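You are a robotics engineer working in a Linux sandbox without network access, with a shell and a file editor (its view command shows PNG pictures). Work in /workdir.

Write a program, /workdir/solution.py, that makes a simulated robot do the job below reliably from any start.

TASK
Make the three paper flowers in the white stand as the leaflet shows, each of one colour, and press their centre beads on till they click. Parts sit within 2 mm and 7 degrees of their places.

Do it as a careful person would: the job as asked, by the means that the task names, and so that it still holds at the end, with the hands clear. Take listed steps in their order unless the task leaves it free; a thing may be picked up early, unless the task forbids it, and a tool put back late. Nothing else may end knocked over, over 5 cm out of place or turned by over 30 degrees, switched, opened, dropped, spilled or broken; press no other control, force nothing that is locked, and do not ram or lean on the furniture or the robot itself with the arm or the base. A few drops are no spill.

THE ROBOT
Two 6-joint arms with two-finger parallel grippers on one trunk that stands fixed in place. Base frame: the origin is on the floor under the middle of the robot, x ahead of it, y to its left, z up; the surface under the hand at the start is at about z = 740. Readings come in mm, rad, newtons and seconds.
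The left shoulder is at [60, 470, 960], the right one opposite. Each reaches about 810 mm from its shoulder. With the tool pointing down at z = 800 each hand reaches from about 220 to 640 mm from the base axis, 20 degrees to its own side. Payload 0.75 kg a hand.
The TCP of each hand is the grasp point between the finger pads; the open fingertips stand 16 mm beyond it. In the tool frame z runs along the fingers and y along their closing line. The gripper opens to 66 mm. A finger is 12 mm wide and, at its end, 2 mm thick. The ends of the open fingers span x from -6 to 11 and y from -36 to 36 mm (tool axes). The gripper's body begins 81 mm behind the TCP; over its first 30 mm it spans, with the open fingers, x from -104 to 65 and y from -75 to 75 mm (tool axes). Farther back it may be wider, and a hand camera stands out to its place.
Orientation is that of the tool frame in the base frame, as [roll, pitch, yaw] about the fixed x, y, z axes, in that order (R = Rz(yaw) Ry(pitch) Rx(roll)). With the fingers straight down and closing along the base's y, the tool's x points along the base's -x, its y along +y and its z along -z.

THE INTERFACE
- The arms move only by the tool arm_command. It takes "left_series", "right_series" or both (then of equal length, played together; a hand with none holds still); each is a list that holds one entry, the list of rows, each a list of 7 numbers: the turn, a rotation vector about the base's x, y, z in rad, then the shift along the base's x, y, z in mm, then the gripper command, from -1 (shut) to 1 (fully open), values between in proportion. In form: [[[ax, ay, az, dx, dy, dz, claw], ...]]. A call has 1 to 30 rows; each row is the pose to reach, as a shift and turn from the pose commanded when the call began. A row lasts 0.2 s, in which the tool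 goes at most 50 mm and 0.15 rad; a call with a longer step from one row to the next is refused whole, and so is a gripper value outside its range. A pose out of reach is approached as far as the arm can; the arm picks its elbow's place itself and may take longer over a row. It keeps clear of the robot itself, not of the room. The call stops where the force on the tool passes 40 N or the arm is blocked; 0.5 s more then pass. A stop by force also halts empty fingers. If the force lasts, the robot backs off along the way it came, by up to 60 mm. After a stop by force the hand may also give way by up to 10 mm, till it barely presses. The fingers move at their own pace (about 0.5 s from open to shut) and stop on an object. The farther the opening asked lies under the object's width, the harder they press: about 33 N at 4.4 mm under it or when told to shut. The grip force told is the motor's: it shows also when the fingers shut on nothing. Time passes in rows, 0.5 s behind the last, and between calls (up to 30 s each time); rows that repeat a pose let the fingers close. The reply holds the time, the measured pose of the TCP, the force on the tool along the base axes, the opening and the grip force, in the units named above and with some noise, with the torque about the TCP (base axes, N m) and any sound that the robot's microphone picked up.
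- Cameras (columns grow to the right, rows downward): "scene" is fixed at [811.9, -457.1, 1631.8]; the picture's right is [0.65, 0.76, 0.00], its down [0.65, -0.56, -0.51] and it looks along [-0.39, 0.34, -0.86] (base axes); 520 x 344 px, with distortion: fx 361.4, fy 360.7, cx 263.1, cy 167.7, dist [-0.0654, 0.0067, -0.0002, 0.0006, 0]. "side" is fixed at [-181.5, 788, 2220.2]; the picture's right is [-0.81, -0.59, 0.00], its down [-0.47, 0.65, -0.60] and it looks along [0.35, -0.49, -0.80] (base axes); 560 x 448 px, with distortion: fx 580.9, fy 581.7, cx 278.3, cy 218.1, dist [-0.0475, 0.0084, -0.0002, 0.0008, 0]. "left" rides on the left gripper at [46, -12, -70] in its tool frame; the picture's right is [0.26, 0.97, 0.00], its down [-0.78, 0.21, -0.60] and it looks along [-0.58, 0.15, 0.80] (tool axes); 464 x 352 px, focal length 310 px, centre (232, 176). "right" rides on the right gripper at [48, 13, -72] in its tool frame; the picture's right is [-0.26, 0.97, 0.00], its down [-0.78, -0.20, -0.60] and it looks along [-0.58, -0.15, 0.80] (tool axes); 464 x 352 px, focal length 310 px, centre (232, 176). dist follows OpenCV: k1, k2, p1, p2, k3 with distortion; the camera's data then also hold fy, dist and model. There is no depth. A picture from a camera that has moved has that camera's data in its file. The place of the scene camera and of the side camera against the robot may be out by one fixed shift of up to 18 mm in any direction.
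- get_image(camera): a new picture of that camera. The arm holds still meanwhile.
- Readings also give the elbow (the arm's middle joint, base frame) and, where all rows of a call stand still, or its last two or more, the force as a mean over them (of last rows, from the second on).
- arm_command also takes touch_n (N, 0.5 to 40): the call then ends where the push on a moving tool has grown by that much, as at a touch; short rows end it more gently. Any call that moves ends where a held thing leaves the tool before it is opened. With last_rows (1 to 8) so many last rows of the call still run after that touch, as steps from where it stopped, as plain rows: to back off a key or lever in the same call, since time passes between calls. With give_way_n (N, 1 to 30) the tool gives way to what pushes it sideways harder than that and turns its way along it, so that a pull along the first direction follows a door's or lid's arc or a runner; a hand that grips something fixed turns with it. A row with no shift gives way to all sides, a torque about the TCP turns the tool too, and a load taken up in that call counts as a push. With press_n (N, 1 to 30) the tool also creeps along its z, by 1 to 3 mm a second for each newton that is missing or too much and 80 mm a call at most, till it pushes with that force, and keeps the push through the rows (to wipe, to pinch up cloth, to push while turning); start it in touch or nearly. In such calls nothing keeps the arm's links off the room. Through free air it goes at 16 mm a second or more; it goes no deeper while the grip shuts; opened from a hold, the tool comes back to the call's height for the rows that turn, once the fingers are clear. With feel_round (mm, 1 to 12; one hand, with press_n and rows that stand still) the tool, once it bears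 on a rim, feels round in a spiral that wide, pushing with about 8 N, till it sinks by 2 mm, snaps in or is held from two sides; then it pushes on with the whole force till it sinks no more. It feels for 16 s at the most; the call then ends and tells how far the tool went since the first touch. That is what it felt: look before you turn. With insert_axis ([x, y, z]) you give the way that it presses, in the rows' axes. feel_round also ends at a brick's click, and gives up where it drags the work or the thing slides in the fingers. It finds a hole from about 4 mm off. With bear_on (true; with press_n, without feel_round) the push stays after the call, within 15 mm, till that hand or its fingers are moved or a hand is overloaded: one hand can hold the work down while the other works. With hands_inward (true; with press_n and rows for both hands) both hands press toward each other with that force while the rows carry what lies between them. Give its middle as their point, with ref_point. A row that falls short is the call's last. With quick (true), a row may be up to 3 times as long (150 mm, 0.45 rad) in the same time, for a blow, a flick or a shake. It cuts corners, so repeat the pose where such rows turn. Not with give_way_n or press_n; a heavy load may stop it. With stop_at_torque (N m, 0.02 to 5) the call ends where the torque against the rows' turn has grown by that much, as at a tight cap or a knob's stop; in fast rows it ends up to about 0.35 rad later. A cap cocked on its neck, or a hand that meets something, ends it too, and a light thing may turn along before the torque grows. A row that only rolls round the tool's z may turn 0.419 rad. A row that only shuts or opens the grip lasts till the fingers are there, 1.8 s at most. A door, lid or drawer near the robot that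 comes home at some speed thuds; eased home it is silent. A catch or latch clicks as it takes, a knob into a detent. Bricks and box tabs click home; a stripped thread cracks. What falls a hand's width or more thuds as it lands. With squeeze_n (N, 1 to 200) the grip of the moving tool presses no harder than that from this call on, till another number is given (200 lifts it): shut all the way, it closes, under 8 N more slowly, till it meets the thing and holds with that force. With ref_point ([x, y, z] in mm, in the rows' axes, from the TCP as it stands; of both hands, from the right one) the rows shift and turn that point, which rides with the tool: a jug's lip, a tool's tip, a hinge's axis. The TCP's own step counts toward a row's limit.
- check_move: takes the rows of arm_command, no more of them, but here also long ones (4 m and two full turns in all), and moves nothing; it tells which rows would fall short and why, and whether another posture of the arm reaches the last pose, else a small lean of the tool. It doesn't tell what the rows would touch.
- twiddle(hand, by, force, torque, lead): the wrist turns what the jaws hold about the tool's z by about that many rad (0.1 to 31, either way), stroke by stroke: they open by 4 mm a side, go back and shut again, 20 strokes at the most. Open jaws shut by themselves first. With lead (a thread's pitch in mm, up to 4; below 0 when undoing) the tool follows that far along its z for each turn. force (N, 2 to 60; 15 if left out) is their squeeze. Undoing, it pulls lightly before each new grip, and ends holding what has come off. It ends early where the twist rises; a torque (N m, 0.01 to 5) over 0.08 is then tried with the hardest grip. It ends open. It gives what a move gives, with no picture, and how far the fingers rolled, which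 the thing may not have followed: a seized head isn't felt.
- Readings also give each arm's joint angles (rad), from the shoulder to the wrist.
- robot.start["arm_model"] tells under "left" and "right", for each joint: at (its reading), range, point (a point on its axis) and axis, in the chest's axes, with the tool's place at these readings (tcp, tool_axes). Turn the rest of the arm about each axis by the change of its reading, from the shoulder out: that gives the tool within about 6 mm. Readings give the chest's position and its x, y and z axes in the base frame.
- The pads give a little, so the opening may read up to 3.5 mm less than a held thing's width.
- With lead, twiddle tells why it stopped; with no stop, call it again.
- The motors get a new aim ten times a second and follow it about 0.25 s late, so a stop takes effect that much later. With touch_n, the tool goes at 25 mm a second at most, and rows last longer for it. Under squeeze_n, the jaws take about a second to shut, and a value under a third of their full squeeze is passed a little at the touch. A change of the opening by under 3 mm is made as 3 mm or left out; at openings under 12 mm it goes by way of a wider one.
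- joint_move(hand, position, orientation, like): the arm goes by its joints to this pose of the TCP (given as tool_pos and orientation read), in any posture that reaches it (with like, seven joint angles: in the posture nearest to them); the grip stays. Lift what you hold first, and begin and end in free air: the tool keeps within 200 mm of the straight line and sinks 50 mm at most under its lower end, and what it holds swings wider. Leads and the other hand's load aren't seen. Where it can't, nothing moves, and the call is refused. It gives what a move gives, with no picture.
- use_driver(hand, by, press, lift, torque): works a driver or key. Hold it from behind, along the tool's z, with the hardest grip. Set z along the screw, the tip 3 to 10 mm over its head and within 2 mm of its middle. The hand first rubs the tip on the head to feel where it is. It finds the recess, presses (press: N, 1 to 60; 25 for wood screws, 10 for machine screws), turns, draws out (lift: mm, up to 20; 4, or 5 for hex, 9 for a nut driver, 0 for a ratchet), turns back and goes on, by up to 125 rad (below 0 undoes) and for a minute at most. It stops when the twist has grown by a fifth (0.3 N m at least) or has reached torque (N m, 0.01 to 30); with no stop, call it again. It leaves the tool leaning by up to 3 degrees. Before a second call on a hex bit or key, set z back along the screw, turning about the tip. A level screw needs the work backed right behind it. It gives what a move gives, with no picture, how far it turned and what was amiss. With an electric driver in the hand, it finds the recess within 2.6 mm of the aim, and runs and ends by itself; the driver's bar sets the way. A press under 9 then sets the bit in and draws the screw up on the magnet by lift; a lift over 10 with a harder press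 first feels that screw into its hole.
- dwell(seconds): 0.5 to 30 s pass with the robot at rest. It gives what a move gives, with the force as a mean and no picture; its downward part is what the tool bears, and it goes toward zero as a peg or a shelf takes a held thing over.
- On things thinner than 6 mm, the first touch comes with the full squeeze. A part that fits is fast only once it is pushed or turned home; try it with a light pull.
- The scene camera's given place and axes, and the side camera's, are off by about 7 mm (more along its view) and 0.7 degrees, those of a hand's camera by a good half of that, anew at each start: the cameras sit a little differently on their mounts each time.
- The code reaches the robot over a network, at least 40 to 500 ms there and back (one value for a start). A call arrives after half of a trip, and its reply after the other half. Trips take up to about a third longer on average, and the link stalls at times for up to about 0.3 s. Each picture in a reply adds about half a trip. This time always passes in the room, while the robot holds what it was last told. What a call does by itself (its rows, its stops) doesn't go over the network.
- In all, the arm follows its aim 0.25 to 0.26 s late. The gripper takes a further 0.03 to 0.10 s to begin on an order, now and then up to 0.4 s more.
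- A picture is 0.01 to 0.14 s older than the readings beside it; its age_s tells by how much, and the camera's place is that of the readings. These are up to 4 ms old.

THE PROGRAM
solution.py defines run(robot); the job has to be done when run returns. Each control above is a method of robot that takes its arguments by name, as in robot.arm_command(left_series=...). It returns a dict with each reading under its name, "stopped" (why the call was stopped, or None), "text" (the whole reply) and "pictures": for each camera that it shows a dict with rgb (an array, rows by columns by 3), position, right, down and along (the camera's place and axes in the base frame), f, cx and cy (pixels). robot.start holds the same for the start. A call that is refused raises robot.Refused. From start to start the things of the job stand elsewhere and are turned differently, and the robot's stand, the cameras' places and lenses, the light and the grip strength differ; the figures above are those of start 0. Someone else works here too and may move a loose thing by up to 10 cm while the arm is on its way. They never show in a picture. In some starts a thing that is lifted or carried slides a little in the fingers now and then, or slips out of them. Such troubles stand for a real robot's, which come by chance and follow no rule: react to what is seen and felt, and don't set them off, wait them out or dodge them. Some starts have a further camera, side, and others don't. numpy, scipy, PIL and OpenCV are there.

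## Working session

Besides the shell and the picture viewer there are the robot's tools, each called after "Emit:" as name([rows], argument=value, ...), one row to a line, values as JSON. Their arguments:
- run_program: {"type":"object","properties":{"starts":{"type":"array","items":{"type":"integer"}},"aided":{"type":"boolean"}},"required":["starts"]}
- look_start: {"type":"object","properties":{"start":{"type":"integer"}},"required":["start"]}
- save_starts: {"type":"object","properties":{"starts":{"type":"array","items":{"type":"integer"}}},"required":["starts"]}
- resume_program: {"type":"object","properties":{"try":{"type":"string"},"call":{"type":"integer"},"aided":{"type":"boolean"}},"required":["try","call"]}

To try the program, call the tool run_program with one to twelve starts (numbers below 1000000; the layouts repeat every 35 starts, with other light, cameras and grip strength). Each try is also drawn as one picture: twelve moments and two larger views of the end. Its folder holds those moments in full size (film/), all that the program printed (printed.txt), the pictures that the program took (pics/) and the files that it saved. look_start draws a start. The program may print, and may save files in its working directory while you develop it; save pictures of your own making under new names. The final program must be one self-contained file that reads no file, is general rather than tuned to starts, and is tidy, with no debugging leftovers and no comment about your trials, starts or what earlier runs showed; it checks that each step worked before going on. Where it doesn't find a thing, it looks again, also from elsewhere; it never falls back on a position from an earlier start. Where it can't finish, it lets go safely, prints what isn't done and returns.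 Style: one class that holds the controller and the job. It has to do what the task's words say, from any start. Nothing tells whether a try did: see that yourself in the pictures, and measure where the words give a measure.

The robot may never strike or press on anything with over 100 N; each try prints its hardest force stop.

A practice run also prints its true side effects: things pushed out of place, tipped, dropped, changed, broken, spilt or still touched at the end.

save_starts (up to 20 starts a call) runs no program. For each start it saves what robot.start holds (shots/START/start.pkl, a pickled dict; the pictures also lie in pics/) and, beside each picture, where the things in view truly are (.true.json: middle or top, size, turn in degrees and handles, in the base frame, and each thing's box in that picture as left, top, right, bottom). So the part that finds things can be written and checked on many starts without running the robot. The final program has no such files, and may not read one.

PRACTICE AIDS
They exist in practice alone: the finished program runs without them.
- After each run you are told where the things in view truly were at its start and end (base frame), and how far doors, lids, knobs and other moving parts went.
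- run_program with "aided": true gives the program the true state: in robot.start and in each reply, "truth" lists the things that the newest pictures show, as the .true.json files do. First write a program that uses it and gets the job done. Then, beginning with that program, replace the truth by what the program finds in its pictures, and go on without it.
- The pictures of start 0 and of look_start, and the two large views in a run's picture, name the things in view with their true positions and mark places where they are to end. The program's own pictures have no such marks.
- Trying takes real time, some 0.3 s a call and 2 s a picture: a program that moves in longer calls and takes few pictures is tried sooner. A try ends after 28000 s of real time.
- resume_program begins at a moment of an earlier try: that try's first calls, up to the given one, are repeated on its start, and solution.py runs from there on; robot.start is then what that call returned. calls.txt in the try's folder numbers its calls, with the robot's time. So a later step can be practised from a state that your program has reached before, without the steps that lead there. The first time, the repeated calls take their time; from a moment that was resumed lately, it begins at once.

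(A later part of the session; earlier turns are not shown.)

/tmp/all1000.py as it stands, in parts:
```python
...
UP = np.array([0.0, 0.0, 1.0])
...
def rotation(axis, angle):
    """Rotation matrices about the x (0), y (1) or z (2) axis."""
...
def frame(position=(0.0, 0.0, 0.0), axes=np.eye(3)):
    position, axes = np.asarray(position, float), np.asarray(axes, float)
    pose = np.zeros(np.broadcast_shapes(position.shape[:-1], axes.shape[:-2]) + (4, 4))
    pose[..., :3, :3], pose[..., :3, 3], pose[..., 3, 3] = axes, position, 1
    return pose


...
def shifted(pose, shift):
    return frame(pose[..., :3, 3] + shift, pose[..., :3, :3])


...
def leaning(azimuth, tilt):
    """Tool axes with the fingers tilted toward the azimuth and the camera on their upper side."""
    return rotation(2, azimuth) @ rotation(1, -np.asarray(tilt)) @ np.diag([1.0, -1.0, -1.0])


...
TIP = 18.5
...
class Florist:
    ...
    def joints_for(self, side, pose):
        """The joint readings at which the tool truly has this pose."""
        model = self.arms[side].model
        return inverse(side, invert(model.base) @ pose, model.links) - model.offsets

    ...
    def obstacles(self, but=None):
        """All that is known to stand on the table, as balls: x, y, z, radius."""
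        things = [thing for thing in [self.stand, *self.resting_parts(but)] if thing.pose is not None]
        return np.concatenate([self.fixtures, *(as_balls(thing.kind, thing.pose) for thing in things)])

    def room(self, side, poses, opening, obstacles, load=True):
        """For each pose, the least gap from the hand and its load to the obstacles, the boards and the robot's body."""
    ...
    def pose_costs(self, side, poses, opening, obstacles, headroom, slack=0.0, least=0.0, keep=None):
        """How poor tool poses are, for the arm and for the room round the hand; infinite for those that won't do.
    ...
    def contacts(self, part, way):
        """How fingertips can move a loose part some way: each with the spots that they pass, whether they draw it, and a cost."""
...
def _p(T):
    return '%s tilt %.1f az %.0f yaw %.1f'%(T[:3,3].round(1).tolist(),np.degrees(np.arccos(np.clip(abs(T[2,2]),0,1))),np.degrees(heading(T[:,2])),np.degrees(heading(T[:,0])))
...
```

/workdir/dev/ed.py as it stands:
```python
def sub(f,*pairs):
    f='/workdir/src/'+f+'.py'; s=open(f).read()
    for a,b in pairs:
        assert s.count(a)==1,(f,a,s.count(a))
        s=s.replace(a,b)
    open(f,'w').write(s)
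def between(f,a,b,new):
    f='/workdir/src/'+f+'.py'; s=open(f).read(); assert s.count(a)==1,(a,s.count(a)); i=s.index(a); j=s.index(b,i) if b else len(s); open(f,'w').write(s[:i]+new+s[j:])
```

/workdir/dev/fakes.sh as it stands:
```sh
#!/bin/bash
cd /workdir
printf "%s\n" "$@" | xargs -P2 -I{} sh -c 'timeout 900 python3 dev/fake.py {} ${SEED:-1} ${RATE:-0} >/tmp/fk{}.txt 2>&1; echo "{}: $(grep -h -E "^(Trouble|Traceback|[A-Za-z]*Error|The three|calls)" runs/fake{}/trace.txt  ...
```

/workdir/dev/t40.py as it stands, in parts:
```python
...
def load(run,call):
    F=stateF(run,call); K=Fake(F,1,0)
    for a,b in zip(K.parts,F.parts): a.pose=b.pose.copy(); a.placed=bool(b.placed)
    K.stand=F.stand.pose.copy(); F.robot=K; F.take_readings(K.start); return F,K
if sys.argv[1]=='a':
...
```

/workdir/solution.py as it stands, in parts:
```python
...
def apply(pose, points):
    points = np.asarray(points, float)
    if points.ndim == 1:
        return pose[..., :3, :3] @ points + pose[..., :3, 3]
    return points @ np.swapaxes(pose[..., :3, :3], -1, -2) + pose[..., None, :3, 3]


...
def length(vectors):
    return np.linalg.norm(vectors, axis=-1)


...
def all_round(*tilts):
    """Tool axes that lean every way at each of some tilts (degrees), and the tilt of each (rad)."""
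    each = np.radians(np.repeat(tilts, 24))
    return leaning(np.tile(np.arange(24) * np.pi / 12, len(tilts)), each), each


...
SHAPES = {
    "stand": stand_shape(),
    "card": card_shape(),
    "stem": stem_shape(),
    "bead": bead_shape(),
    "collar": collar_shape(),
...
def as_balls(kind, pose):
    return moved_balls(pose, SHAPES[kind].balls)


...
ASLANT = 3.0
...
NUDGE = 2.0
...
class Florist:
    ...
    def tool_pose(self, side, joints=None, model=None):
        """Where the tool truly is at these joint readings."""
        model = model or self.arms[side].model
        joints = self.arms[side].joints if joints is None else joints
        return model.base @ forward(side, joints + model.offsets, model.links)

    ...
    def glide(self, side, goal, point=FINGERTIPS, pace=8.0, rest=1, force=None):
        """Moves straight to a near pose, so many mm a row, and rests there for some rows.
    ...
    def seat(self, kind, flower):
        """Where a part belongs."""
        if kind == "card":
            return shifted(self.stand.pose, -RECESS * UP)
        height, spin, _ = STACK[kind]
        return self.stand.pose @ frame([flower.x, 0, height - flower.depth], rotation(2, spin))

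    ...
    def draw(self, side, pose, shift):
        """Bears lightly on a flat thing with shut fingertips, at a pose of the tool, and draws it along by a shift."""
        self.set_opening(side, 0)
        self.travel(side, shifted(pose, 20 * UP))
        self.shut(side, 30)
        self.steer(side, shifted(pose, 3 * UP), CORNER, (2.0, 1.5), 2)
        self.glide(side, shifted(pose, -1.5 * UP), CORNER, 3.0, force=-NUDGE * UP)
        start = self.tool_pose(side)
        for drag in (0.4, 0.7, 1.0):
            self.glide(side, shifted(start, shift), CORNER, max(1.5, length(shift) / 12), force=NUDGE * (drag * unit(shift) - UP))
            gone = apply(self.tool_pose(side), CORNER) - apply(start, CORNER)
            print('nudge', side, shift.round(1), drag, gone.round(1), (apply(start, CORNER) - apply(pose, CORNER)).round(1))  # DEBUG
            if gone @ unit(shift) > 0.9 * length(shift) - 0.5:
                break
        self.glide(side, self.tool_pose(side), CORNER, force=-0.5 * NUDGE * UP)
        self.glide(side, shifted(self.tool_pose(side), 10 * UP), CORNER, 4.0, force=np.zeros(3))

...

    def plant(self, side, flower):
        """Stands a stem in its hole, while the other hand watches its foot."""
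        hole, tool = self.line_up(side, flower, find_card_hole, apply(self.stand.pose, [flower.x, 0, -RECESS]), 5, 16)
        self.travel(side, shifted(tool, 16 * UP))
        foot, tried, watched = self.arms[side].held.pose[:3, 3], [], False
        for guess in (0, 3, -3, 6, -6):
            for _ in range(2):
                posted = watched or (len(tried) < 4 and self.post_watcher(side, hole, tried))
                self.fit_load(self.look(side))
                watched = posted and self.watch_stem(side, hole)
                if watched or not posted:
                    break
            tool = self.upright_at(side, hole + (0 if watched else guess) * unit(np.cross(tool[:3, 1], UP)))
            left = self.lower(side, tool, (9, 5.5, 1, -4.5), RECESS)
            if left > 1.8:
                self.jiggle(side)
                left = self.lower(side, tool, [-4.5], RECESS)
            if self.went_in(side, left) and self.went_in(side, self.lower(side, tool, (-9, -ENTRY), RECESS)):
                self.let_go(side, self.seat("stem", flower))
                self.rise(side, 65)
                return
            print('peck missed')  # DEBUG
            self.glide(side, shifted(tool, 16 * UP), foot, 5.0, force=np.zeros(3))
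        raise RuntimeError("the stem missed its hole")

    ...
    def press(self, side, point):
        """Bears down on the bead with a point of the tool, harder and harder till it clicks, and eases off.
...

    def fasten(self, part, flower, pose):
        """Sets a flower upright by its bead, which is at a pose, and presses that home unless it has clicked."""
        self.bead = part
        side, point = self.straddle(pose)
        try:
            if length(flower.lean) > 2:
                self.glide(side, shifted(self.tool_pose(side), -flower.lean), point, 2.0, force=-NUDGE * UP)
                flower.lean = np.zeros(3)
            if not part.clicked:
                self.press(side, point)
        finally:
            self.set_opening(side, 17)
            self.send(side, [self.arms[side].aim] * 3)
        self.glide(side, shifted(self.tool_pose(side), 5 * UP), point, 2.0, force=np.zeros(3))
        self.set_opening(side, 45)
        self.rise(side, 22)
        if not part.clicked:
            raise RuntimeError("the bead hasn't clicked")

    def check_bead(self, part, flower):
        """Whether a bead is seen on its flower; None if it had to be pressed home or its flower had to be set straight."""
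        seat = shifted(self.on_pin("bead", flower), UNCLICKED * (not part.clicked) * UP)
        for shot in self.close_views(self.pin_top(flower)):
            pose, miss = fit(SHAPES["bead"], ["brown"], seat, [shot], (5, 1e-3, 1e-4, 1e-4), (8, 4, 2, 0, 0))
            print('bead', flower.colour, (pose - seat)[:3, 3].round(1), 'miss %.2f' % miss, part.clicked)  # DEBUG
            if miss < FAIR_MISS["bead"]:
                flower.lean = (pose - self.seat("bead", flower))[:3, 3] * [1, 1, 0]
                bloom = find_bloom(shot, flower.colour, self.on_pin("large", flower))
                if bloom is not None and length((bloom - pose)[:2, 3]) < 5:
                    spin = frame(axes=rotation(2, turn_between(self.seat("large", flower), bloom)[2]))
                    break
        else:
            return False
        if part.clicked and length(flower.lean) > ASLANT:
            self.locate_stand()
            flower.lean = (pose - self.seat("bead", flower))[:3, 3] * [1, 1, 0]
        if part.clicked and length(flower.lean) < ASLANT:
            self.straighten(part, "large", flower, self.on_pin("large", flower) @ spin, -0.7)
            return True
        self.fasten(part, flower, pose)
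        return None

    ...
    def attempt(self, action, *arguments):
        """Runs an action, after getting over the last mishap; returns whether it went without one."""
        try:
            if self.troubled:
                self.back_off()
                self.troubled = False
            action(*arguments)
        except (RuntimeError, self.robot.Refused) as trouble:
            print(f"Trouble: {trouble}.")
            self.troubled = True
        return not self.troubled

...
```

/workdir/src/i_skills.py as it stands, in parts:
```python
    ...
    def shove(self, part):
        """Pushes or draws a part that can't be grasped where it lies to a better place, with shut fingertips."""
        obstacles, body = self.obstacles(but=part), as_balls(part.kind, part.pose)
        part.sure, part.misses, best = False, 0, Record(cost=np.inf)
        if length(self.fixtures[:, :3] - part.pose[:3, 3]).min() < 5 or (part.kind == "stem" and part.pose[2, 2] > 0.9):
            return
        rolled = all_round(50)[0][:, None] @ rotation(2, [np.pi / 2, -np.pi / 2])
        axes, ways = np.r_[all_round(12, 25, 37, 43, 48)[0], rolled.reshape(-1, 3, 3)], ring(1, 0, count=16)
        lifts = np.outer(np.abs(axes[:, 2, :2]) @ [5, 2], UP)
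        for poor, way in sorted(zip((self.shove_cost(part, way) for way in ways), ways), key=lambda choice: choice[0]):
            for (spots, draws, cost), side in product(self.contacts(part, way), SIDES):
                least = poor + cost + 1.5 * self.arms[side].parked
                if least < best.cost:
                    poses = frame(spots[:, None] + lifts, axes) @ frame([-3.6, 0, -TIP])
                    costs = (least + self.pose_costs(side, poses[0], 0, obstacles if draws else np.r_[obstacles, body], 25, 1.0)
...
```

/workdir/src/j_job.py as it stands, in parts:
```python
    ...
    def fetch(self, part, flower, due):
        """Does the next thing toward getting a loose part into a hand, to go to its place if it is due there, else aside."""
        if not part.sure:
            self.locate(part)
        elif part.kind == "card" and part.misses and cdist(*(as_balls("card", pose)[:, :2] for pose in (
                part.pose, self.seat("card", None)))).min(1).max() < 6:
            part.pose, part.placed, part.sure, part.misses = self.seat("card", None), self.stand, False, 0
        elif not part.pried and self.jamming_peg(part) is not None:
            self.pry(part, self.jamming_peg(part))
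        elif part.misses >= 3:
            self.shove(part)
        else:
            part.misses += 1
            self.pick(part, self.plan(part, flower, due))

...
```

```bash
cd /workdir; mkdir -p /tmp/t40; sed -i 's/F.robot=K; F.take/os.chdir("\/tmp\/t40"); F.robot=_Rec(K); F.take/' dev/t40.py; cat >> dev/t40.py <<'E'
  c.pose=shifted(P,[20,0,0]); way=np.array([-.8,-.6,0]); obstacles=F.obstacles(but=c); print('easel',_p(F.easel))
  for spots,draws,cost in list(F.contacts(c,way))[-1:]:
    for name,t,roll in (('n',43,0),('n',46,0),('r',47,1),('r',50,1),('r',52,1),('r',50,-1),('r',49,.5),('r',49,2)):
      axes=leaning(np.radians(np.arange(20,55,5)),np.radians(t)*np.ones(7))@rotation(2,roll*np.pi/2)
      poses=frame(spots[0]+np.outer(np.abs(axes[:,2,:2])@[5,2],UP),axes)@frame([-3.6,0,-TIP])
      J=F.joints_for('right',poses); print(name,t,roll,'elbow',J[:,2].round(2),'wrist',J[3,3:].round(2),'room',F.room('right',poses,0,obstacles,load=False)[3].round(1),F.pose_costs('right',poses,0,obstacles,25,1.0).round(1))
E
(timeout 100 python3 dev/t40.py a 2>&1 | grep -v -E "^   pic|^travel" | tail -30) & (timeout 100 python3 dev/t40.py b 2>&1 | tail -9); wait
```

```text
bloom yellow [0.6 0.6 0. ] spin -0.0 miss 0.03
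twist large right [503.9, -19.8, 896.5] tilt 30.0 az 62 yaw 62.0 [ 0.4  0.6 -0.7] 55.0
released at [0.3, 0.9, -0.5] tilt 0.6 az 10 yaw 0.1
-> the yellow flower leant 24.099999999999987
bloom yellow [0.6 0.6 0.1] spin -0.0 miss 0.02
twist large left [480.8, 115.4, 897.7] tilt 20.0 az -117 yaw -116.9 [-0.1  0.1 -0.5] 55.0
released at [-0.1, -0.2, -0.7] tilt 0.1 az -72 yaw -0.4
-> the yellow flower leant 17.89999999999999
1 True
== call 0 t 0 card None
placed True False
easel [714.0, -8.0, 0.0] tilt 0.0 az 0 yaw 2.1
n 43 0 elbow [0.05 0.23 0.29 0.32 0.31 0.26 0.16] wrist [-0.09  0.56 -3.19] room 0.6 [inf inf inf inf inf inf inf]
n 46 0 elbow [0.3  0.38 0.43 0.44 0.43 0.4  0.34] wrist [-0.1   0.43 -3.18] room -7.3 [inf inf inf inf inf inf inf]
r 47 1 elbow [0.27 0.36 0.42 0.44 0.44 0.41 0.36] wrist [-0.11  0.41 -1.59] room 2.8 [inf inf inf inf inf inf inf]
r 50 1 elbow [0.39 0.46 0.51 0.53 0.53 0.5  0.46] wrist [-0.13  0.29 -1.56] room -0.4 [inf inf inf inf inf inf inf]
r 52 1 elbow [0.45 0.52 0.56 0.58 0.57 0.55 0.51] wrist [-0.16  0.22 -1.54] room -4.1 [inf inf inf inf inf inf inf]
r 50 -1 elbow [0.43 0.49 0.52 0.53 0.52 0.49 0.43] wrist [-0.1   0.29  1.54] room -0.4 [inf inf inf inf inf inf inf]
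r 49 0.5 elbow [0.39 0.46 0.5  0.52 0.52 0.5  0.45] wrist [-0.12  0.32 -2.36] room 2.0 [inf inf inf inf inf inf inf]
r 49 2 elbow [0.35 0.42 0.46 0.48 0.47 0.44 0.38] wrist [-0.11  0.35 -0.02] room 0.7 [inf inf inf inf inf inf inf]
```

```bash
cd /workdir; python - <<'E'
exec(open('/workdir/dev/ed.py').read())
sub('i_skills',('all_round(50)[0]','all_round(47)[0]'))
sub('j_job',
('''        elif part.kind == "card" and part.misses and cdist(*(as_balls("card", pose)[:, :2] for pose in (
                part.pose, self.seat("card", None)))).min(1).max() < 6:
''','''        elif part.kind == "card" and part.misses and self.in_recess(part):
'''),
('''    def plant(self, side, flower):''','''    def in_recess(self, card):
        """Whether the card lies about where it belongs, either way round."""
        corners = [apply(pose, SHAPES["card"].hull)[:, :2] for pose in (card.pose, self.seat("card", None))]
        return cdist(*corners).min(1).max() < 6

    def plant(self, side, flower):'''),
('''    def fasten(self, part, flower, pose):''','''    def fasten(self, part, pose):'''),
('self.fasten(part, flower, pose)','self.fasten(part, pose)'),
('''        start = self.tool_pose(side)
        try:
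            if length(flower.lean) > ASLANT:
                self.glide(side, shifted(start, -flower.lean), point, 2.0, force=-NUDGE * UP)
                flower.lean = np.zeros(3)
            self.press(side, point)
        finally:
            if apply(self.tool_pose(side), point)[2] < apply(start, point)[2] - 4:
''','''        height = apply(self.tool_pose(side), point)[2]
        try:
            self.press(side, point)
        finally:
            if apply(self.tool_pose(side), point)[2] < height - 4:
'''),
('''print(f"Trouble: {trouble}.")''','''print(f"Trouble at {self.reply['clock']:.0f} s: {trouble}.")'''))
E
cat > dev/final.sh <<'E'
#!/bin/bash
cd /workdir; cat src/[a-z]*.py | grep -v '# DEBUG$' > solution.py; python3 -m py_compile solution.py
E
chmod +x dev/final.sh; dev/final.sh; wc solution.py; grep -n -i -E "debug|_p\(|print\(" solution.py; python3 -m pyflakes solution.py 2>&1 | head; python3 - <<'E'
import ast,re,builtins,symtable
src=open('/workdir/solution.py').read(); T=ast.parse(src)
words=re.findall(r'[A-Za-z_]\w*',src)
from collections import Counter
C=Counter(words)
for n in ast.walk(T):
    if isinstance(n,ast.FunctionDef) and C[n.name]<2: print('unused def',n.name)
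for n in T.body:
    if isinstance(n,ast.Assign):
        for t in n.targets:
            if isinstance(t,ast.Name) and C[t.id]<2: print('unused const',t.id)
    if isinstance(n,(ast.Import,ast.ImportFrom)):
        for a in n.names:
            if C[a.asname or a.name]<2: print('unused import',a.name)
ns={}; exec(compile(src,'s','exec'),ns)
def walk(t):
    for s in t.get_symbols():
        if t.get_type()=='function' and s.is_global() and s.get_name() not in ns and not hasattr(builtins,s.get_name()): print('undefined',t.get_name(),s.get_name())
    for c in t.get_children(): walk(c)
walk(symtable.symtable(src,'s','exec'))
for f in ast.walk(T):
    if isinstance(f,ast.FunctionDef):
        st={n.id for n in ast.walk(f) if isinstance(n,ast.Name) and isinstance(n.ctx,ast.Store)}|{a.arg for a in f.args.args}; ld={n.id for n in ast.walk(f) if isinstance(n,ast.Name) and isinstance(n.ctx,ast.Load)}
        u=st-ld-{'_','self'}
        if u: print('unused var',f.name,u)
at=Counter(n.attr for n in ast.walk(T) if isinstance(n,ast.Attribute) and isinstance(n.ctx,ast.Load))
for n in ast.walk(T):
    if isinstance(n,ast.Call) and getattr(n.func,'id','') in('Record','make_shape'):
        for k in n.keywords:
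            if k.arg and not at[k.arg]: print('unread field',k.arg)
print('long lines',sum(len(l)>130 for l in src.split('\n')),max(map(len,src.split('\n'))))
E
(time dev/fakes.sh 3 9) 2>&1 | grep -v "^$" | head -4
```

```text
  3067  20683 167196 solution.py
2657:                print(f"A {NAMES[part.kind]} has left the hand.")
3026:            print(f"Trouble at {self.reply['clock']:.0f} s: {trouble}.")
3061:            print(f"Not done: the {NAMES[step.kind]}" + (f" of the {step.flower.colour} flower." if step.flower else "."))
3063:            print("The three flowers are made.")
python3.13: No module named pyflakes
unused def wrap
unused def run
unused def __init__
unused import chain
unused var fit {'miss'}
unread field holes
long lines 20 144
9: The three flowers are made. calls 633 t 1004  0 touches
3: Trouble at 942 s: the bead isn't in its place. Trouble at 1060 s: a brown bead isn't seen. Trouble at 1147 s: a brown bead isn't seen. Trouble at 1234 s: a brown bead isn't seen. Trouble at 1297 s: no grasp is found for a brown bead. Trouble at 1412 s: there is no way to push the bead free. Trouble  0 touches
real	1m54.276s
user	3m15.145s
```

```bash
cd /workdir; ls src; wc -l src/*.py solution.py; grep -n "def wrap\|wrap(\|chain\|first, miss" src/*.py dev/*.py | head -30
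```

```text
a_geometry.py
b_shapes.py
c1_vision.py
c2_find.py
d_head.py
e_calib.py
f_move.py
g_stock.py
h_plan.py
i_skills.py
j_job.py
z_run.py
   214 src/a_geometry.py
   321 src/b_shapes.py
   222 src/c1_vision.py
   553 src/c2_find.py
    52 src/d_head.py
   148 src/e_calib.py
   229 src/f_move.py
   283 src/g_stock.py
   196 src/h_plan.py
   476 src/i_skills.py
   411 src/j_job.py
     4 src/z_run.py
  3067 solution.py
  6176 total
src/a_geometry.py:6:from itertools import chain, product
src/a_geometry.py:94:def wrap(angle, period=2 * np.pi):
src/c1_vision.py:114:    first, miss = pose, 9.0
```

```bash
cd /workdir; ls runs/fake3 | head; tail -40 runs/fake3/trace.txt | cut -c1-220
```

```text
base.pkl
log.pkl
marks.pkl
shots.pkl
trace.txt
   pic 249 call 818 left views_of
   pic 250 call 822 right views_of
loose brown [476.   6.] 787.0 bead 0.193 [477.2, 8.4, 798.5] tilt 87.6 az -32 yaw 91.2
   pic 251 call 825 left views_of
loose brown [476.   6.] 787.0 bead 0.193 [477.2, 8.4, 798.5] tilt 87.6 az -32 yaw 91.2
== call 825 t 1412 bead yellow
Trouble at 1412 s: there is no way to push the bead free.
== call 825 t 1412 bead yellow
travel left 1030 -0.4 298
   pic 252 call 827 left views_of
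   pic 253 call 830 right views_of
loose brown [476.   6.] 787.0 bead 0.168 [480.7, 0.1, 799.0] tilt 43.5 az 56 yaw -1.0
   pic 254 call 833 left views_of
loose brown [476.   6.] 787.0 bead 0.168 [480.7, 0.1, 799.0] tilt 43.5 az 56 yaw -1.0
== call 833 t 1430 bead yellow
Trouble at 1430 s: no grasp is found for a brown bead.
== call 833 t 1430 bead yellow
   pic 255 call 835 left views_of
   pic 256 call 838 right views_of
loose brown [476.   6.] 787.0 bead 0.186 [480.8, -0.8, 800.3] tilt 49.1 az 61 yaw 1.7
loose brown [486. -34.] 877.0 None 9.0 None
travel right 980 2.7 787
   pic 257 call 842 right views_of
loose brown [476.   6.] 787.0 bead 0.183 [480.4, 0.6, 797.9] tilt 48.4 az 57 yaw 1.8
loose brown [454.  -8.] 877.0 bead 0.894 [455.4, -4.1, 872.2] tilt 18.4 az -121 yaw -0.6
loose brown [486. -34.] 877.0 bead 0.816 [488.7, -27.3, 867.0] tilt 30.8 az -96 yaw -76.8
== call 842 t 1452 bead yellow
Trouble at 1452 s: there is no way to push the bead free.
== call 843 t 1454 bead pink
travel right 930 2.1 140
   pic 258 call 845 right views_of
bead pink [-0.6  0.2  0. ] miss 0.06 True
bloom pink [-0.1  0.   0. ] spin 0.0 miss 0.02
== call 845 t 1456 bead purple
travel right 930 1.6 162
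   pic 259 call 847 right views_of
bead purple [-0.6  0.2  0. ] miss 0.08 True
bloom purple [-0.1  0.  -0. ] spin -0.0 miss 0.02
Not done: the bead of the yellow flower.
calls 848 pics 260 clock 1463.4000000001056 real s 110 cpu 113 MB 237
```

```bash
cd /workdir; grep -n "Trouble\|^==" runs/fake3/trace.txt | cut -c1-160 | sed -n 1,80p; n=$(grep -n "Trouble at 942" runs/fake3/trace.txt | head -1 | cut -d: -f1); sed -n "$((n-30)),$((n+8))p" runs/fake3/trace.txt | cut -c1-220
```

```text
1:== call 0 t 0 card None
8:== call 7 t 10 card None
25:== call 17 t 25 card None
29:== call 19 t 27 stem pink
38:== call 27 t 40 stem pink
68:== call 43 t 64 stem pink
72:== call 44 t 64 stem purple
81:== call 53 t 81 stem purple
111:== call 69 t 103 stem purple
115:== call 70 t 103 stem yellow
124:== call 79 t 119 stem yellow
155:== call 96 t 148 stem yellow
159:== call 97 t 148 collar pink
168:== call 106 t 168 collar pink
192:== call 125 t 193 collar pink
197:== call 126 t 193 collar purple
205:== call 133 t 205 collar purple
229:== call 153 t 240 collar purple
234:== call 154 t 240 collar yellow
242:== call 162 t 255 collar yellow
266:== call 184 t 295 collar yellow
271:== call 185 t 295 large pink
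278:== call 194 t 313 large pink
301:== call 212 t 335 large pink
306:== call 213 t 335 large purple
314:== call 221 t 351 large purple
338:== call 240 t 380 large purple
343:== call 241 t 380 large yellow
351:== call 248 t 391 large yellow
374:== call 269 t 428 large yellow
379:== call 270 t 428 middle pink
387:== call 279 t 445 middle pink
409:== call 298 t 478 middle pink
414:== call 299 t 478 middle purple
422:== call 309 t 497 middle purple
445:== call 329 t 530 middle purple
450:== call 330 t 530 middle yellow
458:== call 338 t 542 middle yellow
480:== call 355 t 563 middle yellow
485:== call 356 t 563 small pink
493:== call 364 t 576 small pink
513:== call 382 t 609 small pink
518:== call 383 t 609 small purple
526:== call 391 t 622 small purple
546:== call 407 t 648 small purple
551:== call 408 t 648 small yellow
559:== call 417 t 664 small yellow
579:== call 433 t 686 small yellow
584:== call 434 t 686 bead pink
589:== call 440 t 701 bead pink
597:== call 449 t 717 bead pink
617:== call 466 t 739 bead pink
633:== call 481 t 760 bead pink
637:== call 482 t 760 bead purple
643:== call 488 t 776 bead purple
651:== call 498 t 796 bead purple
666:== call 513 t 818 bead purple
682:== call 528 t 840 bead purple
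686:== call 529 t 840 bead yellow
692:== call 535 t 856 bead yellow
700:== call 545 t 876 bead yellow
716:== call 567 t 927 bead yellow
733:Trouble at 942 s: the bead isn't in its place.
734:== call 580 t 942 small yellow
739:== call 582 t 944 bead yellow
757:Trouble at 1060 s: a brown bead isn't seen.
758:== call 644 t 1063 bead yellow
766:Trouble at 1147 s: a brown bead isn't seen.
767:== call 693 t 1150 bead yellow
775:Trouble at 1234 s: a brown bead isn't seen.
776:== call 742 t 1236 bead yellow
786:== call 773 t 1297 bead yellow
787:Trouble at 1297 s: no grasp is found for a brown bead.
788:== call 773 t 1297 bead yellow
815:== call 825 t 1412 bead yellow
816:Trouble at 1412 s: there is no way to push the bead free.
817:== call 825 t 1412 bead yellow
824:== call 833 t 1430 bead yellow
825:Trouble at 1430 s: no grasp is found for a brown bead.
826:== call 833 t 1430 bead yellow
load bead moved [ 0.  0. -0.] turn [ 0. -0. -0.] miss 0.030 shown 0.79 14
pin score 0.99
sight [0.1 0.  0. ]
depth 4.3
  lowered 7 [-0.4  0.1 -0. ]
  lowered 4 [-0.6  0.2 -1.1]
  lowered 2 [-0.5  0.2 -0.7]
  lowered 0 [-0.3  0.3  1.3]
  lowered -2 [-0.3  0.2  0.3]
  lowered -4.5 [-0.3  0.2 -0.2]
   pic 138 call 562 right went_in
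load bead moved [-0.  0. -0.] turn [-0. -0. -0.] miss 0.036 shown 0.79 14
   FAKE fell bead [477.2, 10.3, 794.5] tilt 90.0 az -33 yaw -33.2 side
== call 567 t 927 bead yellow
   pic 139 call 568 right close_views
bead yellow [-1.7  0.4  0. ] miss 1.00 False
   pic 140 call 570 right views_of
bead yellow [-0.2 -0.3 -0. ] miss 1.00 False
travel right 930 2.0 190
   pic 141 call 572 right views_of
bead yellow [-0.1  0.4 -0. ] miss 1.00 False
   pic 142 call 574 right views_of
   pic 143 call 576 right views_of
   pic 144 call 578 right views_of
   pic 145 call 580 right views_of
rim [ 4.9 32.9] 7.9
rim [ 4.5 32.9] 8.9
rim [ 4. 30.] 3.2
rim [ 9.  26.9] 12.0
stand [486.1, 4.8, 787.0] tilt 0.0 az 0 yaw 164.4 True
Trouble at 942 s: the bead isn't in its place.
== call 580 t 942 small yellow
   pic 146 call 582 right views_of
pin score 1.0
lean yellow [-0.5  0.3  0. ]
petals small yellow spin -0.1 plain 0.72 True
== call 582 t 944 bead yellow
   pic 147 call 584 right views_of
   pic 148 call 586 right views_of
```

```bash
cd /workdir; cat src/j_job.py
```

```text
    # ------------------------------------------------------------ the steps

    def lay_card(self, side, _):
        """Drops the card into the stand's recess, which two of its holes tell the place of."""
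        hover = shifted(self.tool_for(side, "card", None), self.stand.pose[:3, 3] + 18 * UP)
        holes = {}
        for x in (-PITCH, PITCH, 0.0):
            hole = self.sight(side, hover, find_hole, apply(self.stand.pose, [x, 0, -RECESS]), 8) if len(holes) < 2 else None
            if hole is not None:
                holes[x] = hole
        if len(holes) < 2:
            raise RuntimeError("there is no view past the card")
        low, high = sorted(holes)
        along = holes[high] - holes[low]
        if abs(length(along) - (high - low)) > 2.5:
            self.stand.sure = False
            raise RuntimeError("the stand's holes don't agree")
        middle = (holes[low] + holes[high] - (low + high) * unit(along)) / 2
        self.move_stand(frame(middle + RECESS * UP, rotation(2, heading(along))))
        self.travel(side, shifted(self.tool_for(side, "card", None), self.stand.pose[:3, 3] + 18 * UP))
        self.fit_load(self.look(side))
        tool = shifted(self.tool_for(side, "card", None), self.release_pose("card", None)[:3, 3])
        self.lower(side, tool, (5, 0), -1)
        self.let_go(side, self.seat("card", None), 6)
        self.rise(side, 20)

    def settle_card(self, *_):
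        """Looks at the card in the stand, and draws each of its ends into the recess if it lies on the rim."""
        ends = box_corners((-87, 87), [0], [RECESS])
        for play, firmness in zip((0.42, 0.65, 0.85, 1.1, 1.1, 2.0), (1, 1.5, 2, 2.5, 3, 3)):
            for shot in self.views_of(apply(self.stand.pose, box_corners(np.linspace(-105, 105, 9), (-34, 34), [0])), 230):
                rim = find_rim(shot, self.stand.pose)
                if rim is not None:
                    break
            else:
                self.stand.sure = False
                raise RuntimeError("the stand isn't where it was")
            seat = shifted(rim, -RECESS * UP)
            card, miss = fit(SHAPES["card"], ["green"], seat, [shot], (5, 0.01, 1e-4, 0.05), (4, 2, 0, 0))
            self.move_stand(frame(on_level(shot, project(shot, rim[:3, 3]), STAND_Z), rim[:3, :3]))
            offsets = apply(invert(seat) @ card, ends) - ends
            print('card seat', offsets.round(1).tolist(), round(float(miss), 3), 'rim z', rim[2, 3].round(1))  # DEBUG
            if miss > FAIR_MISS["card"] or length(offsets).max() > 14:
                return False
            if max((np.abs(offsets) - [0.35, 0, 0]).max(), 0.7 * np.ptp(offsets[:, 1])) < play:
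                return True
            worst = np.argmax(length(offsets))
            shift = -self.stand.pose[:3, :3] @ offsets[worst]
            spot = apply(self.seat("card", None), ends[worst] + offsets[worst] + UP)
            self.nudge(spot, shift + 0.4 * unit(shift), firmness * NUDGE)
        return False

    def in_recess(self, card):
        """Whether the card lies about where it belongs, either way round."""
        corners = [apply(pose, SHAPES["card"].hull)[:, :2] for pose in (card.pose, self.seat("card", None))]
        return cdist(*corners).min(1).max() < 6

    def plant(self, side, flower):
        """Stands a stem in its hole, while the other hand watches its foot."""
        hole, tool = self.line_up(side, flower, find_card_hole, apply(self.stand.pose, [flower.x, 0, -RECESS]), 5, 16)
        self.travel(side, shifted(tool, 16 * UP))
        foot, tried, watched = self.arms[side].held.pose[:3, 3], [], False
        for guess in (0, 3, -3, 6, -6):
            for _ in range(2):
                posted = watched or (len(tried) < 4 and self.post_watcher(side, hole, tried))
                self.fit_load(self.look(side))
                watched = posted and self.watch_stem(side, hole)
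                if watched or not posted:
                    break
            tool = self.upright_at(side, hole + (0 if watched else guess) * unit(np.cross(tool[:3, 1], UP)))
            left = self.lower(side, tool, (9, 5.5, 1, -4.5), RECESS)
            if left > 1.8:
                self.jiggle(side)
                left = self.lower(side, tool, [-4.5], RECESS)
            if self.went_in(side, left) and self.went_in(side, self.lower(side, tool, (-9, -ENTRY), RECESS)):
                self.let_go(side, self.seat("stem", flower))
                self.rise(side, 65)
                return
            print('peck missed')  # DEBUG
            self.glide(side, shifted(tool, 16 * UP), foot, 5.0, force=np.zeros(3))
        raise RuntimeError("the stem missed its hole")

    def find_tip(self, shot, flower):
        """Notes how a flower's stem leans; returns whether the picture shows the tip of its pin."""
        top = find_pin(shot, self.pin_top(flower), 9)
        if top is not None:
            flower.lean = flower.lean + top - self.pin_top(flower)
        print('lean', flower.colour, None if top is None else flower.lean.round(1))  # DEBUG
        return top is not None

    def check_stem(self, _, flower):
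        """Whether a stem's pin is seen over its hole."""
        flower.lean = np.zeros(3)
        return any(self.find_tip(shot, flower) for shot in self.close_views(self.pin_top(flower)))

    def check_under(self, side, flower):
        """Makes sure, by the last picture past the held part, that the part under it still lies as it should."""
        under = self.laid_under(self.arms[side].held.part.kind, flower)
        if under.kind != "stem":
            seat, shot = self.on_pin(under.kind, flower), self.past_load(self.arms[side].shot)
            pose, plainness = find_spin(shot, under.kind, seat)
            turned = plainness > 0.45 and abs(turn_between(seat, pose)[2]) > 1.4 * ASKEW
            if turned or not has_colour(shot, under.kind, under.colour, pose):
                under.sure = False
                raise RuntimeError(f"the {NAMES[under.kind]} doesn't lie as it did")

    def depth_for(self, side, flower, tool):
        """How far the held part is led down its pin from a pose at the tip; the fingertips stay out of the cup under it."""
        held = self.arms[side].held
        under = self.laid_under(held.part.kind, flower).kind
        depth = self.pin_top(flower)[2] - self.release_pose(held.part.kind, flower)[2, 3]
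        if under in CUPS:
            rim = self.seat(under, flower)[2, 3] + SHAPES[under].height
            depth = min(depth, apply(tool, finger_ends(0))[:, 2].min() - rim + (0.5 if under == "small" else -1.5))
        print('depth', round(depth, 1))  # DEBUG
        if depth < 2:
            held.tries = TRIES_PER_GRASP
            raise RuntimeError(f"the {NAMES[held.part.kind]} sits badly in the fingers")
        return max(depth, 4.5 if under == "small" else 3.5)

    def over_pin(self, side, tool, top):
        """Feels the held part onto a pin's top, from a pose of the tool with its foot there; returns both, corrected.

        The pin shows through the hub of a cup or collar. A bead hides it, and is tried a little to either side instead.
        """
        held = self.arms[side].held
        aside = 1.3 * rotation(2, heading(tool[:3, 0]) + np.pi / 2 * (held.tries - 1))[:, 0]
        self.travel(side, shifted(tool, 13 * UP))
        self.lower(side, tool, [7], 0)
        for step in (0, 1, -2):
            if held.part.kind == "bead":
                top = top + step * aside
                tool = shifted(tool, step * aside)
            self.lower(side, tool, [4], 0)
            if held.part.kind != "bead":
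                shot = self.look(side)
                if step:
                    self.fit_load(shot)
                top = find_pin_under(shot, shot.tool @ held.pose, SHAPES[held.part.kind].hub, top)
                tool = shifted(tool, top - apply(tool, held.pose[:3, 3]))
            free = self.lower(side, tool, (2, 0, -2), 0) < 1.7
            if free:
                break
        if held.part.kind == "bead" and not free:
            raise RuntimeError("the bead doesn't find the pin")
        if not self.went_in(side, self.lower(side, tool, [-4.5], 0)):
            held.tries += TRIES_PER_GRASP * (held.part.kind == "bead")
            raise RuntimeError(f"the {NAMES[held.part.kind]} missed the pin")
        return tool, top

    def check_threaded(self, side, flower):
        """Makes sure that the pin's top is seen in or over the held part's hub, and that the part hasn't turned in the fingers."""
        held, shot = self.arms[side].held, self.look(side)
        pose = shot.tool @ held.pose
        seen, plainness = find_spin(shot, held.part.kind, pose)
        if plainness > 0.45 and length(turn_between(pose, seen)) > 0.8 * ASKEW:
            held.pose = invert(shot.tool) @ seen
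            raise RuntimeError(f"the {NAMES[held.part.kind]} has turned in the fingers")
        if find_pin(shot, apply(pose, apply(invert(pose), self.pin_top(flower)) * UP), 4) is None:
            raise RuntimeError(f"the {NAMES[held.part.kind]} isn't on the pin")

    @staticmethod
    def right_up(flower):
        """Notes that a leaning pin is being brought back near its place; returns the shift that does so."""
        shift = -flower.lean * max(1 - 1.5 / max(length(flower.lean), 1e-6), 0)
        flower.lean = flower.lean + shift
        return shift

    def thread(self, side, flower):
        """Threads a collar, a cup or a bead onto a flower's pin."""
        kind, upright = self.arms[side].held.part.kind, self.pin_top(flower) - flower.lean
        height = max(self.pin_top(each)[2] for each in self.flowers) - upright[2] + 10
        top, tool = self.line_up(side, flower, find_pin, self.pin_top(flower), 8, height)
        flower.lean = top - upright
        self.check_under(side, flower)
        if kind == "bead":
            self.bead = self.arms[side].held.part
        depth = self.depth_for(side, flower, tool)
        tool, top = self.over_pin(side, tool, top)
        flower.lean = top - upright
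        shift = self.right_up(flower)
        if depth > 6 or length(shift) > 0.7:
            self.lower(side, shifted(tool, shift), np.linspace(-4.5, -depth, int(depth / 7) + 2)[1:], 0)
        for _ in range(3):
            if kind in ("middle", "small") and self.tool_pose(side)[2, 3] < tool[2, 3] - depth - 0.9:
                self.lower(side, shifted(tool, shift), [-depth], 0)
        if kind != "bead":
            self.check_threaded(side, flower)
        self.let_go(side, self.on_pin(kind, flower), PLAY[kind])
        self.back_out(side, min(GRASPS[kind].width + PLAY[kind], OPEN), flower)
        if kind == "bead":
            self.open_to(side, 45)

    def straighten(self, part, flower, pose):
        """Turns petals that lie askew at a pose; the part then needs another look.

        Once its bead is fast, the whole flower is taken by its large cup, and also set upright if it leans.
        """
        kind, leniency = "large" if part.kind == "bead" else part.kind, 1 + 0.15 * min(part.twists, 4)
        leans = part.kind == "bead" and length(flower.lean) > ASLANT * leniency
        if leans or abs(turn_between(pose, self.seat(kind, flower))[2]) > ASKEW * leniency:
            part.twists += 1
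            self.twist(kind, flower, pose, -0.9 * leans * flower.lean - 0.7 * UP if part.kind == "bead" else 4 * UP)
            raise RuntimeError(f"the {flower.colour} flower leant" if leans else f"the {NAMES[kind]} lay askew")

    def check_petals(self, part, flower):
        """Whether a cup or collar is seen uppermost on its pin."""
        for shot in self.close_views(self.pin_top(flower)):
            pose = find_petals(shot, part.kind, part.colour, self.on_pin(part.kind, flower)) if self.find_tip(shot, flower) else None
            if pose is not None:
                break
        else:
            return False
        self.straighten(part, flower, pose)
        return True

    def straddle(self, bead):
        """Lets the dome of a bead at a pose nest lightly between two fingertips; returns the hand and the dome's middle in its frame.

        Where the tool has to lean, it leans along the closing line, so that the push can still go straight down.
        """
        axes, tilts = all_round(0, 10, 20, 29, 38)
        axes, tilts = (axes[:, None] @ rotation(2, [np.pi / 2, -np.pi / 2])).reshape(-1, 3, 3), np.repeat(tilts, 2)
        shape, gaps = SHAPES["bead"], STRADDLE + 6 * tilts
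        middles = FINGERTIPS * [1, 1, 0] + np.outer(TIP + np.sqrt(shape.radius ** 2 - gaps ** 2 / 4), UP)
        tools = frame(apply(bead, shape.waist * UP) + 2 * axes[..., 2] * [1, 1, 0], axes) @ frame(-middles)
        side, best = self.easiest([tools], 7 * tilts, gaps.max(), self.obstacles_round(bead))
        self.set_opening(side, 45)
        self.travel(side, shifted(tools[best], 22 * UP))
        seen, miss = fit(shape, ["brown"], bead, [self.look(side)], (3, 1e-3, 1e-4, 1e-4), (3, 1.5, 0, 0))
        print('straddle', side, _p(tools[best]), (seen - bead)[:3, 3].round(1), 'miss %.2f' % miss, gaps[best].round(1))  # DEBUG
        if miss > FAIR_MISS["bead"] + 0.25 * (length((seen - bead)[:3, 3]) < 2):
            raise RuntimeError("the bead isn't where it was")
        tool, middle = shifted(tools[best], (seen - bead)[:3, 3]), middles[best]
        self.set_opening(side, gaps[best])
        self.send(side, [self.arms[side].aim] * 2, squeeze_n=200)
        self.steer(side, shifted(tool, 9 * UP), middle, (1.2, 2.0), 2)
        self.steer(side, shifted(tool, 3.5 * UP), middle, (0.7, 1.3))
        self.glide(side, shifted(tool, -1.5 * UP), middle, 2.0, force=-0.4 * NUDGE * UP)
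        print('touch', (apply(self.tool_pose(side), middle) - apply(tool, middle)).round(1), self.arms[side].opening)  # DEBUG
        return side, middle

    def press(self, side, point):
        """Bears down on the bead with a point of the tool, harder and harder till it clicks, and eases off.

        The commands lead the soft joints by what they give under each force.
        """
        arm = self.arms[side]
        start, aims, spot, trim = arm.aim, [arm.aim], apply(self.tool_pose(side), point), np.zeros(3)
        for force in range(3, 31, 3):
            drift = apply(self.tool_pose(side), point) - spot
            print('press', force - 3, self.bead.clicked, drift.round(1), arm.opening, self.reply[side + '_ft_force'])  # DEBUG
            if self.bead.clicked or drift[2] < -8 or length(drift[:2]) > 6:
                break
            trim = np.r_[trim[:2] - 0.7 * drift[:2], np.clip(drift[2], -4, 0) - 1]
            aims.append(forward(side, inverse(side, shifted(start, trim)) + give_under(side, arm.joints, point, -force * UP)))
            self.send(side, aims[-1:] * 2)
        self.send(side, aims[::-1])
        print('eased', (apply(self.tool_pose(side), point) - spot).round(1))  # DEBUG

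    def fasten(self, part, pose):
        """Presses a bead home, which is at a pose. Fingers that have slid down round it open before they rise."""
        self.bead = part
        side, point = self.straddle(pose)
        height = apply(self.tool_pose(side), point)[2]
        try:
            self.press(side, point)
        finally:
            if apply(self.tool_pose(side), point)[2] < height - 4:
                self.set_opening(side, 19)
                self.send(side, [self.arms[side].aim] * 3)
        self.glide(side, shifted(self.tool_pose(side), 5 * UP), point, 2.0, force=np.zeros(3))
        self.set_opening(side, 45)
        self.rise(side, 22)
        if not part.clicked:
            raise RuntimeError("the bead hasn't clicked")

    def check_bead(self, part, flower):
        """Whether a bead is seen on its flower; None if it had to be pressed home first."""
        seat = shifted(self.on_pin("bead", flower), UNCLICKED * (not part.clicked) * UP)
        for shot in self.close_views(self.pin_top(flower)):
            pose, miss = fit(SHAPES["bead"], ["brown"], seat, [shot], (5, 1e-3, 1e-4, 1e-4), (8, 4, 2, 0, 0))
            print('bead', flower.colour, (pose - seat)[:3, 3].round(1), 'miss %.2f' % miss, part.clicked)  # DEBUG
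            if miss < FAIR_MISS["bead"]:
                flower.lean = (pose - self.seat("bead", flower))[:3, 3] * [1, 1, 0]
                bloom = find_bloom(shot, flower.colour, self.on_pin("large", flower))
                if bloom is not None and length((bloom - pose)[:2, 3]) < 5:
                    spin = frame(axes=rotation(2, turn_between(self.seat("large", flower), bloom)[2]))
                    break
        else:
            return False
        if not part.clicked:
            self.fasten(part, pose)
            return None
        if length(flower.lean) > ASLANT:
            self.locate_stand()
            flower.lean = (pose - self.seat("bead", flower))[:3, 3] * [1, 1, 0]
        self.straighten(part, flower, self.on_pin("large", flower) @ spin)
        return True

    def confirm(self, part, flower):
        """Makes sure that a part is in its place; if it isn't, the part under it is in doubt too."""
        check = {"card": self.settle_card, "stem": self.check_stem, "bead": self.check_bead}.get(part.kind, self.check_petals)
        verdict = check(part, flower)
        part.sure = bool(verdict)
        if verdict or verdict is None:
            return
        if flower and self.locate_stand():
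            raise RuntimeError("the stand has moved")
        if flower and part.kind != "stem":
            self.laid_under(part.kind, flower).sure = False
        part.last, part.pose, part.placed, part.clicked = part.pose[:3, 3] * [1, 1, 0] + STAND_Z * UP, None, None, False
        raise RuntimeError(f"the {NAMES[part.kind]} isn't in its place")

    def advance(self, kind, flower):
        """Does the next thing toward putting one part in its place."""
        side = next((side for side, arm in self.arms.items() if arm.held), None)
        parts = [part for part in self.parts if part.kind == kind and not part.placed
                 and (kind not in CUPS or part.colour == flower.colour)]
        if kind == "stem" and self.stem_in(flower):
            self.stem_in(flower).placed = flower
        laid = self.laid(kind, flower)
        shaded = [part for part in self.resting_parts() if part.shaded and part.misses < 3 and kind == "stem"]
        if not self.stand.sure:
            self.locate_stand()
        elif side:
            self.deliver(side, flower, not laid and any(part is self.arms[side].held.part for part in parts))
        elif laid:
            self.confirm(laid, flower)
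        elif shaded:
            self.fetch(shaded[0], flower, due=False)
        else:
            known = [part for part in parts if part.pose is not None]
            lost = [part for part in parts if part.pose is None and part.last is not None]
            self.fetch(self.choose(known, flower) if known and not lost else (lost + parts)[0], flower, due=True)

    def fetch(self, part, flower, due):
        """Does the next thing toward getting a loose part into a hand, to go to its place if it is due there, else aside."""
        if not part.sure:
            self.locate(part)
        elif part.kind == "card" and part.misses and self.in_recess(part):
            part.pose, part.placed, part.sure, part.misses = self.seat("card", None), self.stand, False, 0
        elif not part.pried and self.jamming_peg(part) is not None:
            self.pry(part, self.jamming_peg(part))
        elif part.misses >= 3:
            self.shove(part)
        else:
            part.misses += 1
            self.pick(part, self.plan(part, flower, due))

    def deliver(self, side, flower, due):
        """Puts the held part in its place if it is due there and held fit for that; else puts it down."""
        held = self.arms[side].held
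        held.tries, held.bound = held.tries + 1, None
        if held.detours or held.tries > TRIES_PER_GRASP or not due:
            self.put_down(side, flower)
            return
        held.bound = Record(seat=self.seat(held.part.kind, flower), holder=flower or self.stand)
        try:
            {"card": self.lay_card, "stem": self.plant}.get(held.part.kind, self.thread)(side, flower)
        finally:
            if not self.arms[side].held:
                held.part.placed = flower or self.stand

    def attempt(self, action, *arguments):
        """Runs an action, after getting over the last mishap; returns whether it went without one."""
        try:
            if self.troubled:
                self.back_off()
                self.troubled = False
            action(*arguments)
        except (RuntimeError, self.robot.Refused) as trouble:
            print(f"Trouble at {self.reply['clock']:.0f} s: {trouble}.")
            self.troubled = True
        return not self.troubled

    def open_steps(self):
        parts = [self.laid(step.kind, step.flower) for step in self.steps]
        return [step for step, part in zip(self.steps, parts) if not (part and part.sure)]

    def follow_leaflet(self):
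        """Always works on the first step that is still open. A flower that can't be finished is left as it is."""
        while True:
            stuck = [step.flower for step in self.open_steps() if step.patience <= 0]
            step = next((step for step in self.open_steps() if all(flower and flower is not step.flower for flower in stuck)), None)
            if step is None:
                return
            began = self.reply["clock"]
            step.patience -= 0.2 if self.attempt(self.advance, step.kind, step.flower) else max(1, (self.reply["clock"] - began) / 30)

    def withdraw(self):
        """Puts down what a hand still holds and takes both hands away."""
        for side, arm in self.arms.items():
            if arm.held:
                self.put_down(side, self.flowers[-1])
            if not arm.parked:
                self.park(side)

    def work(self):
        """Makes the flowers, and looks each of them over once more at the end."""
        if self.stand.sure or any(self.attempt(self.survey) for _ in range(3)):
            self.follow_leaflet()
            for part in self.parts:
                part.sure &= part.kind != "bead"
            self.follow_leaflet()
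        any(self.attempt(self.withdraw) for _ in range(4))
        for step in self.open_steps():
            print(f"Not done: the {NAMES[step.kind]}" + (f" of the {step.flower.colour} flower." if step.flower else "."))
        if not self.open_steps():
            print("The three flowers are made.")
```

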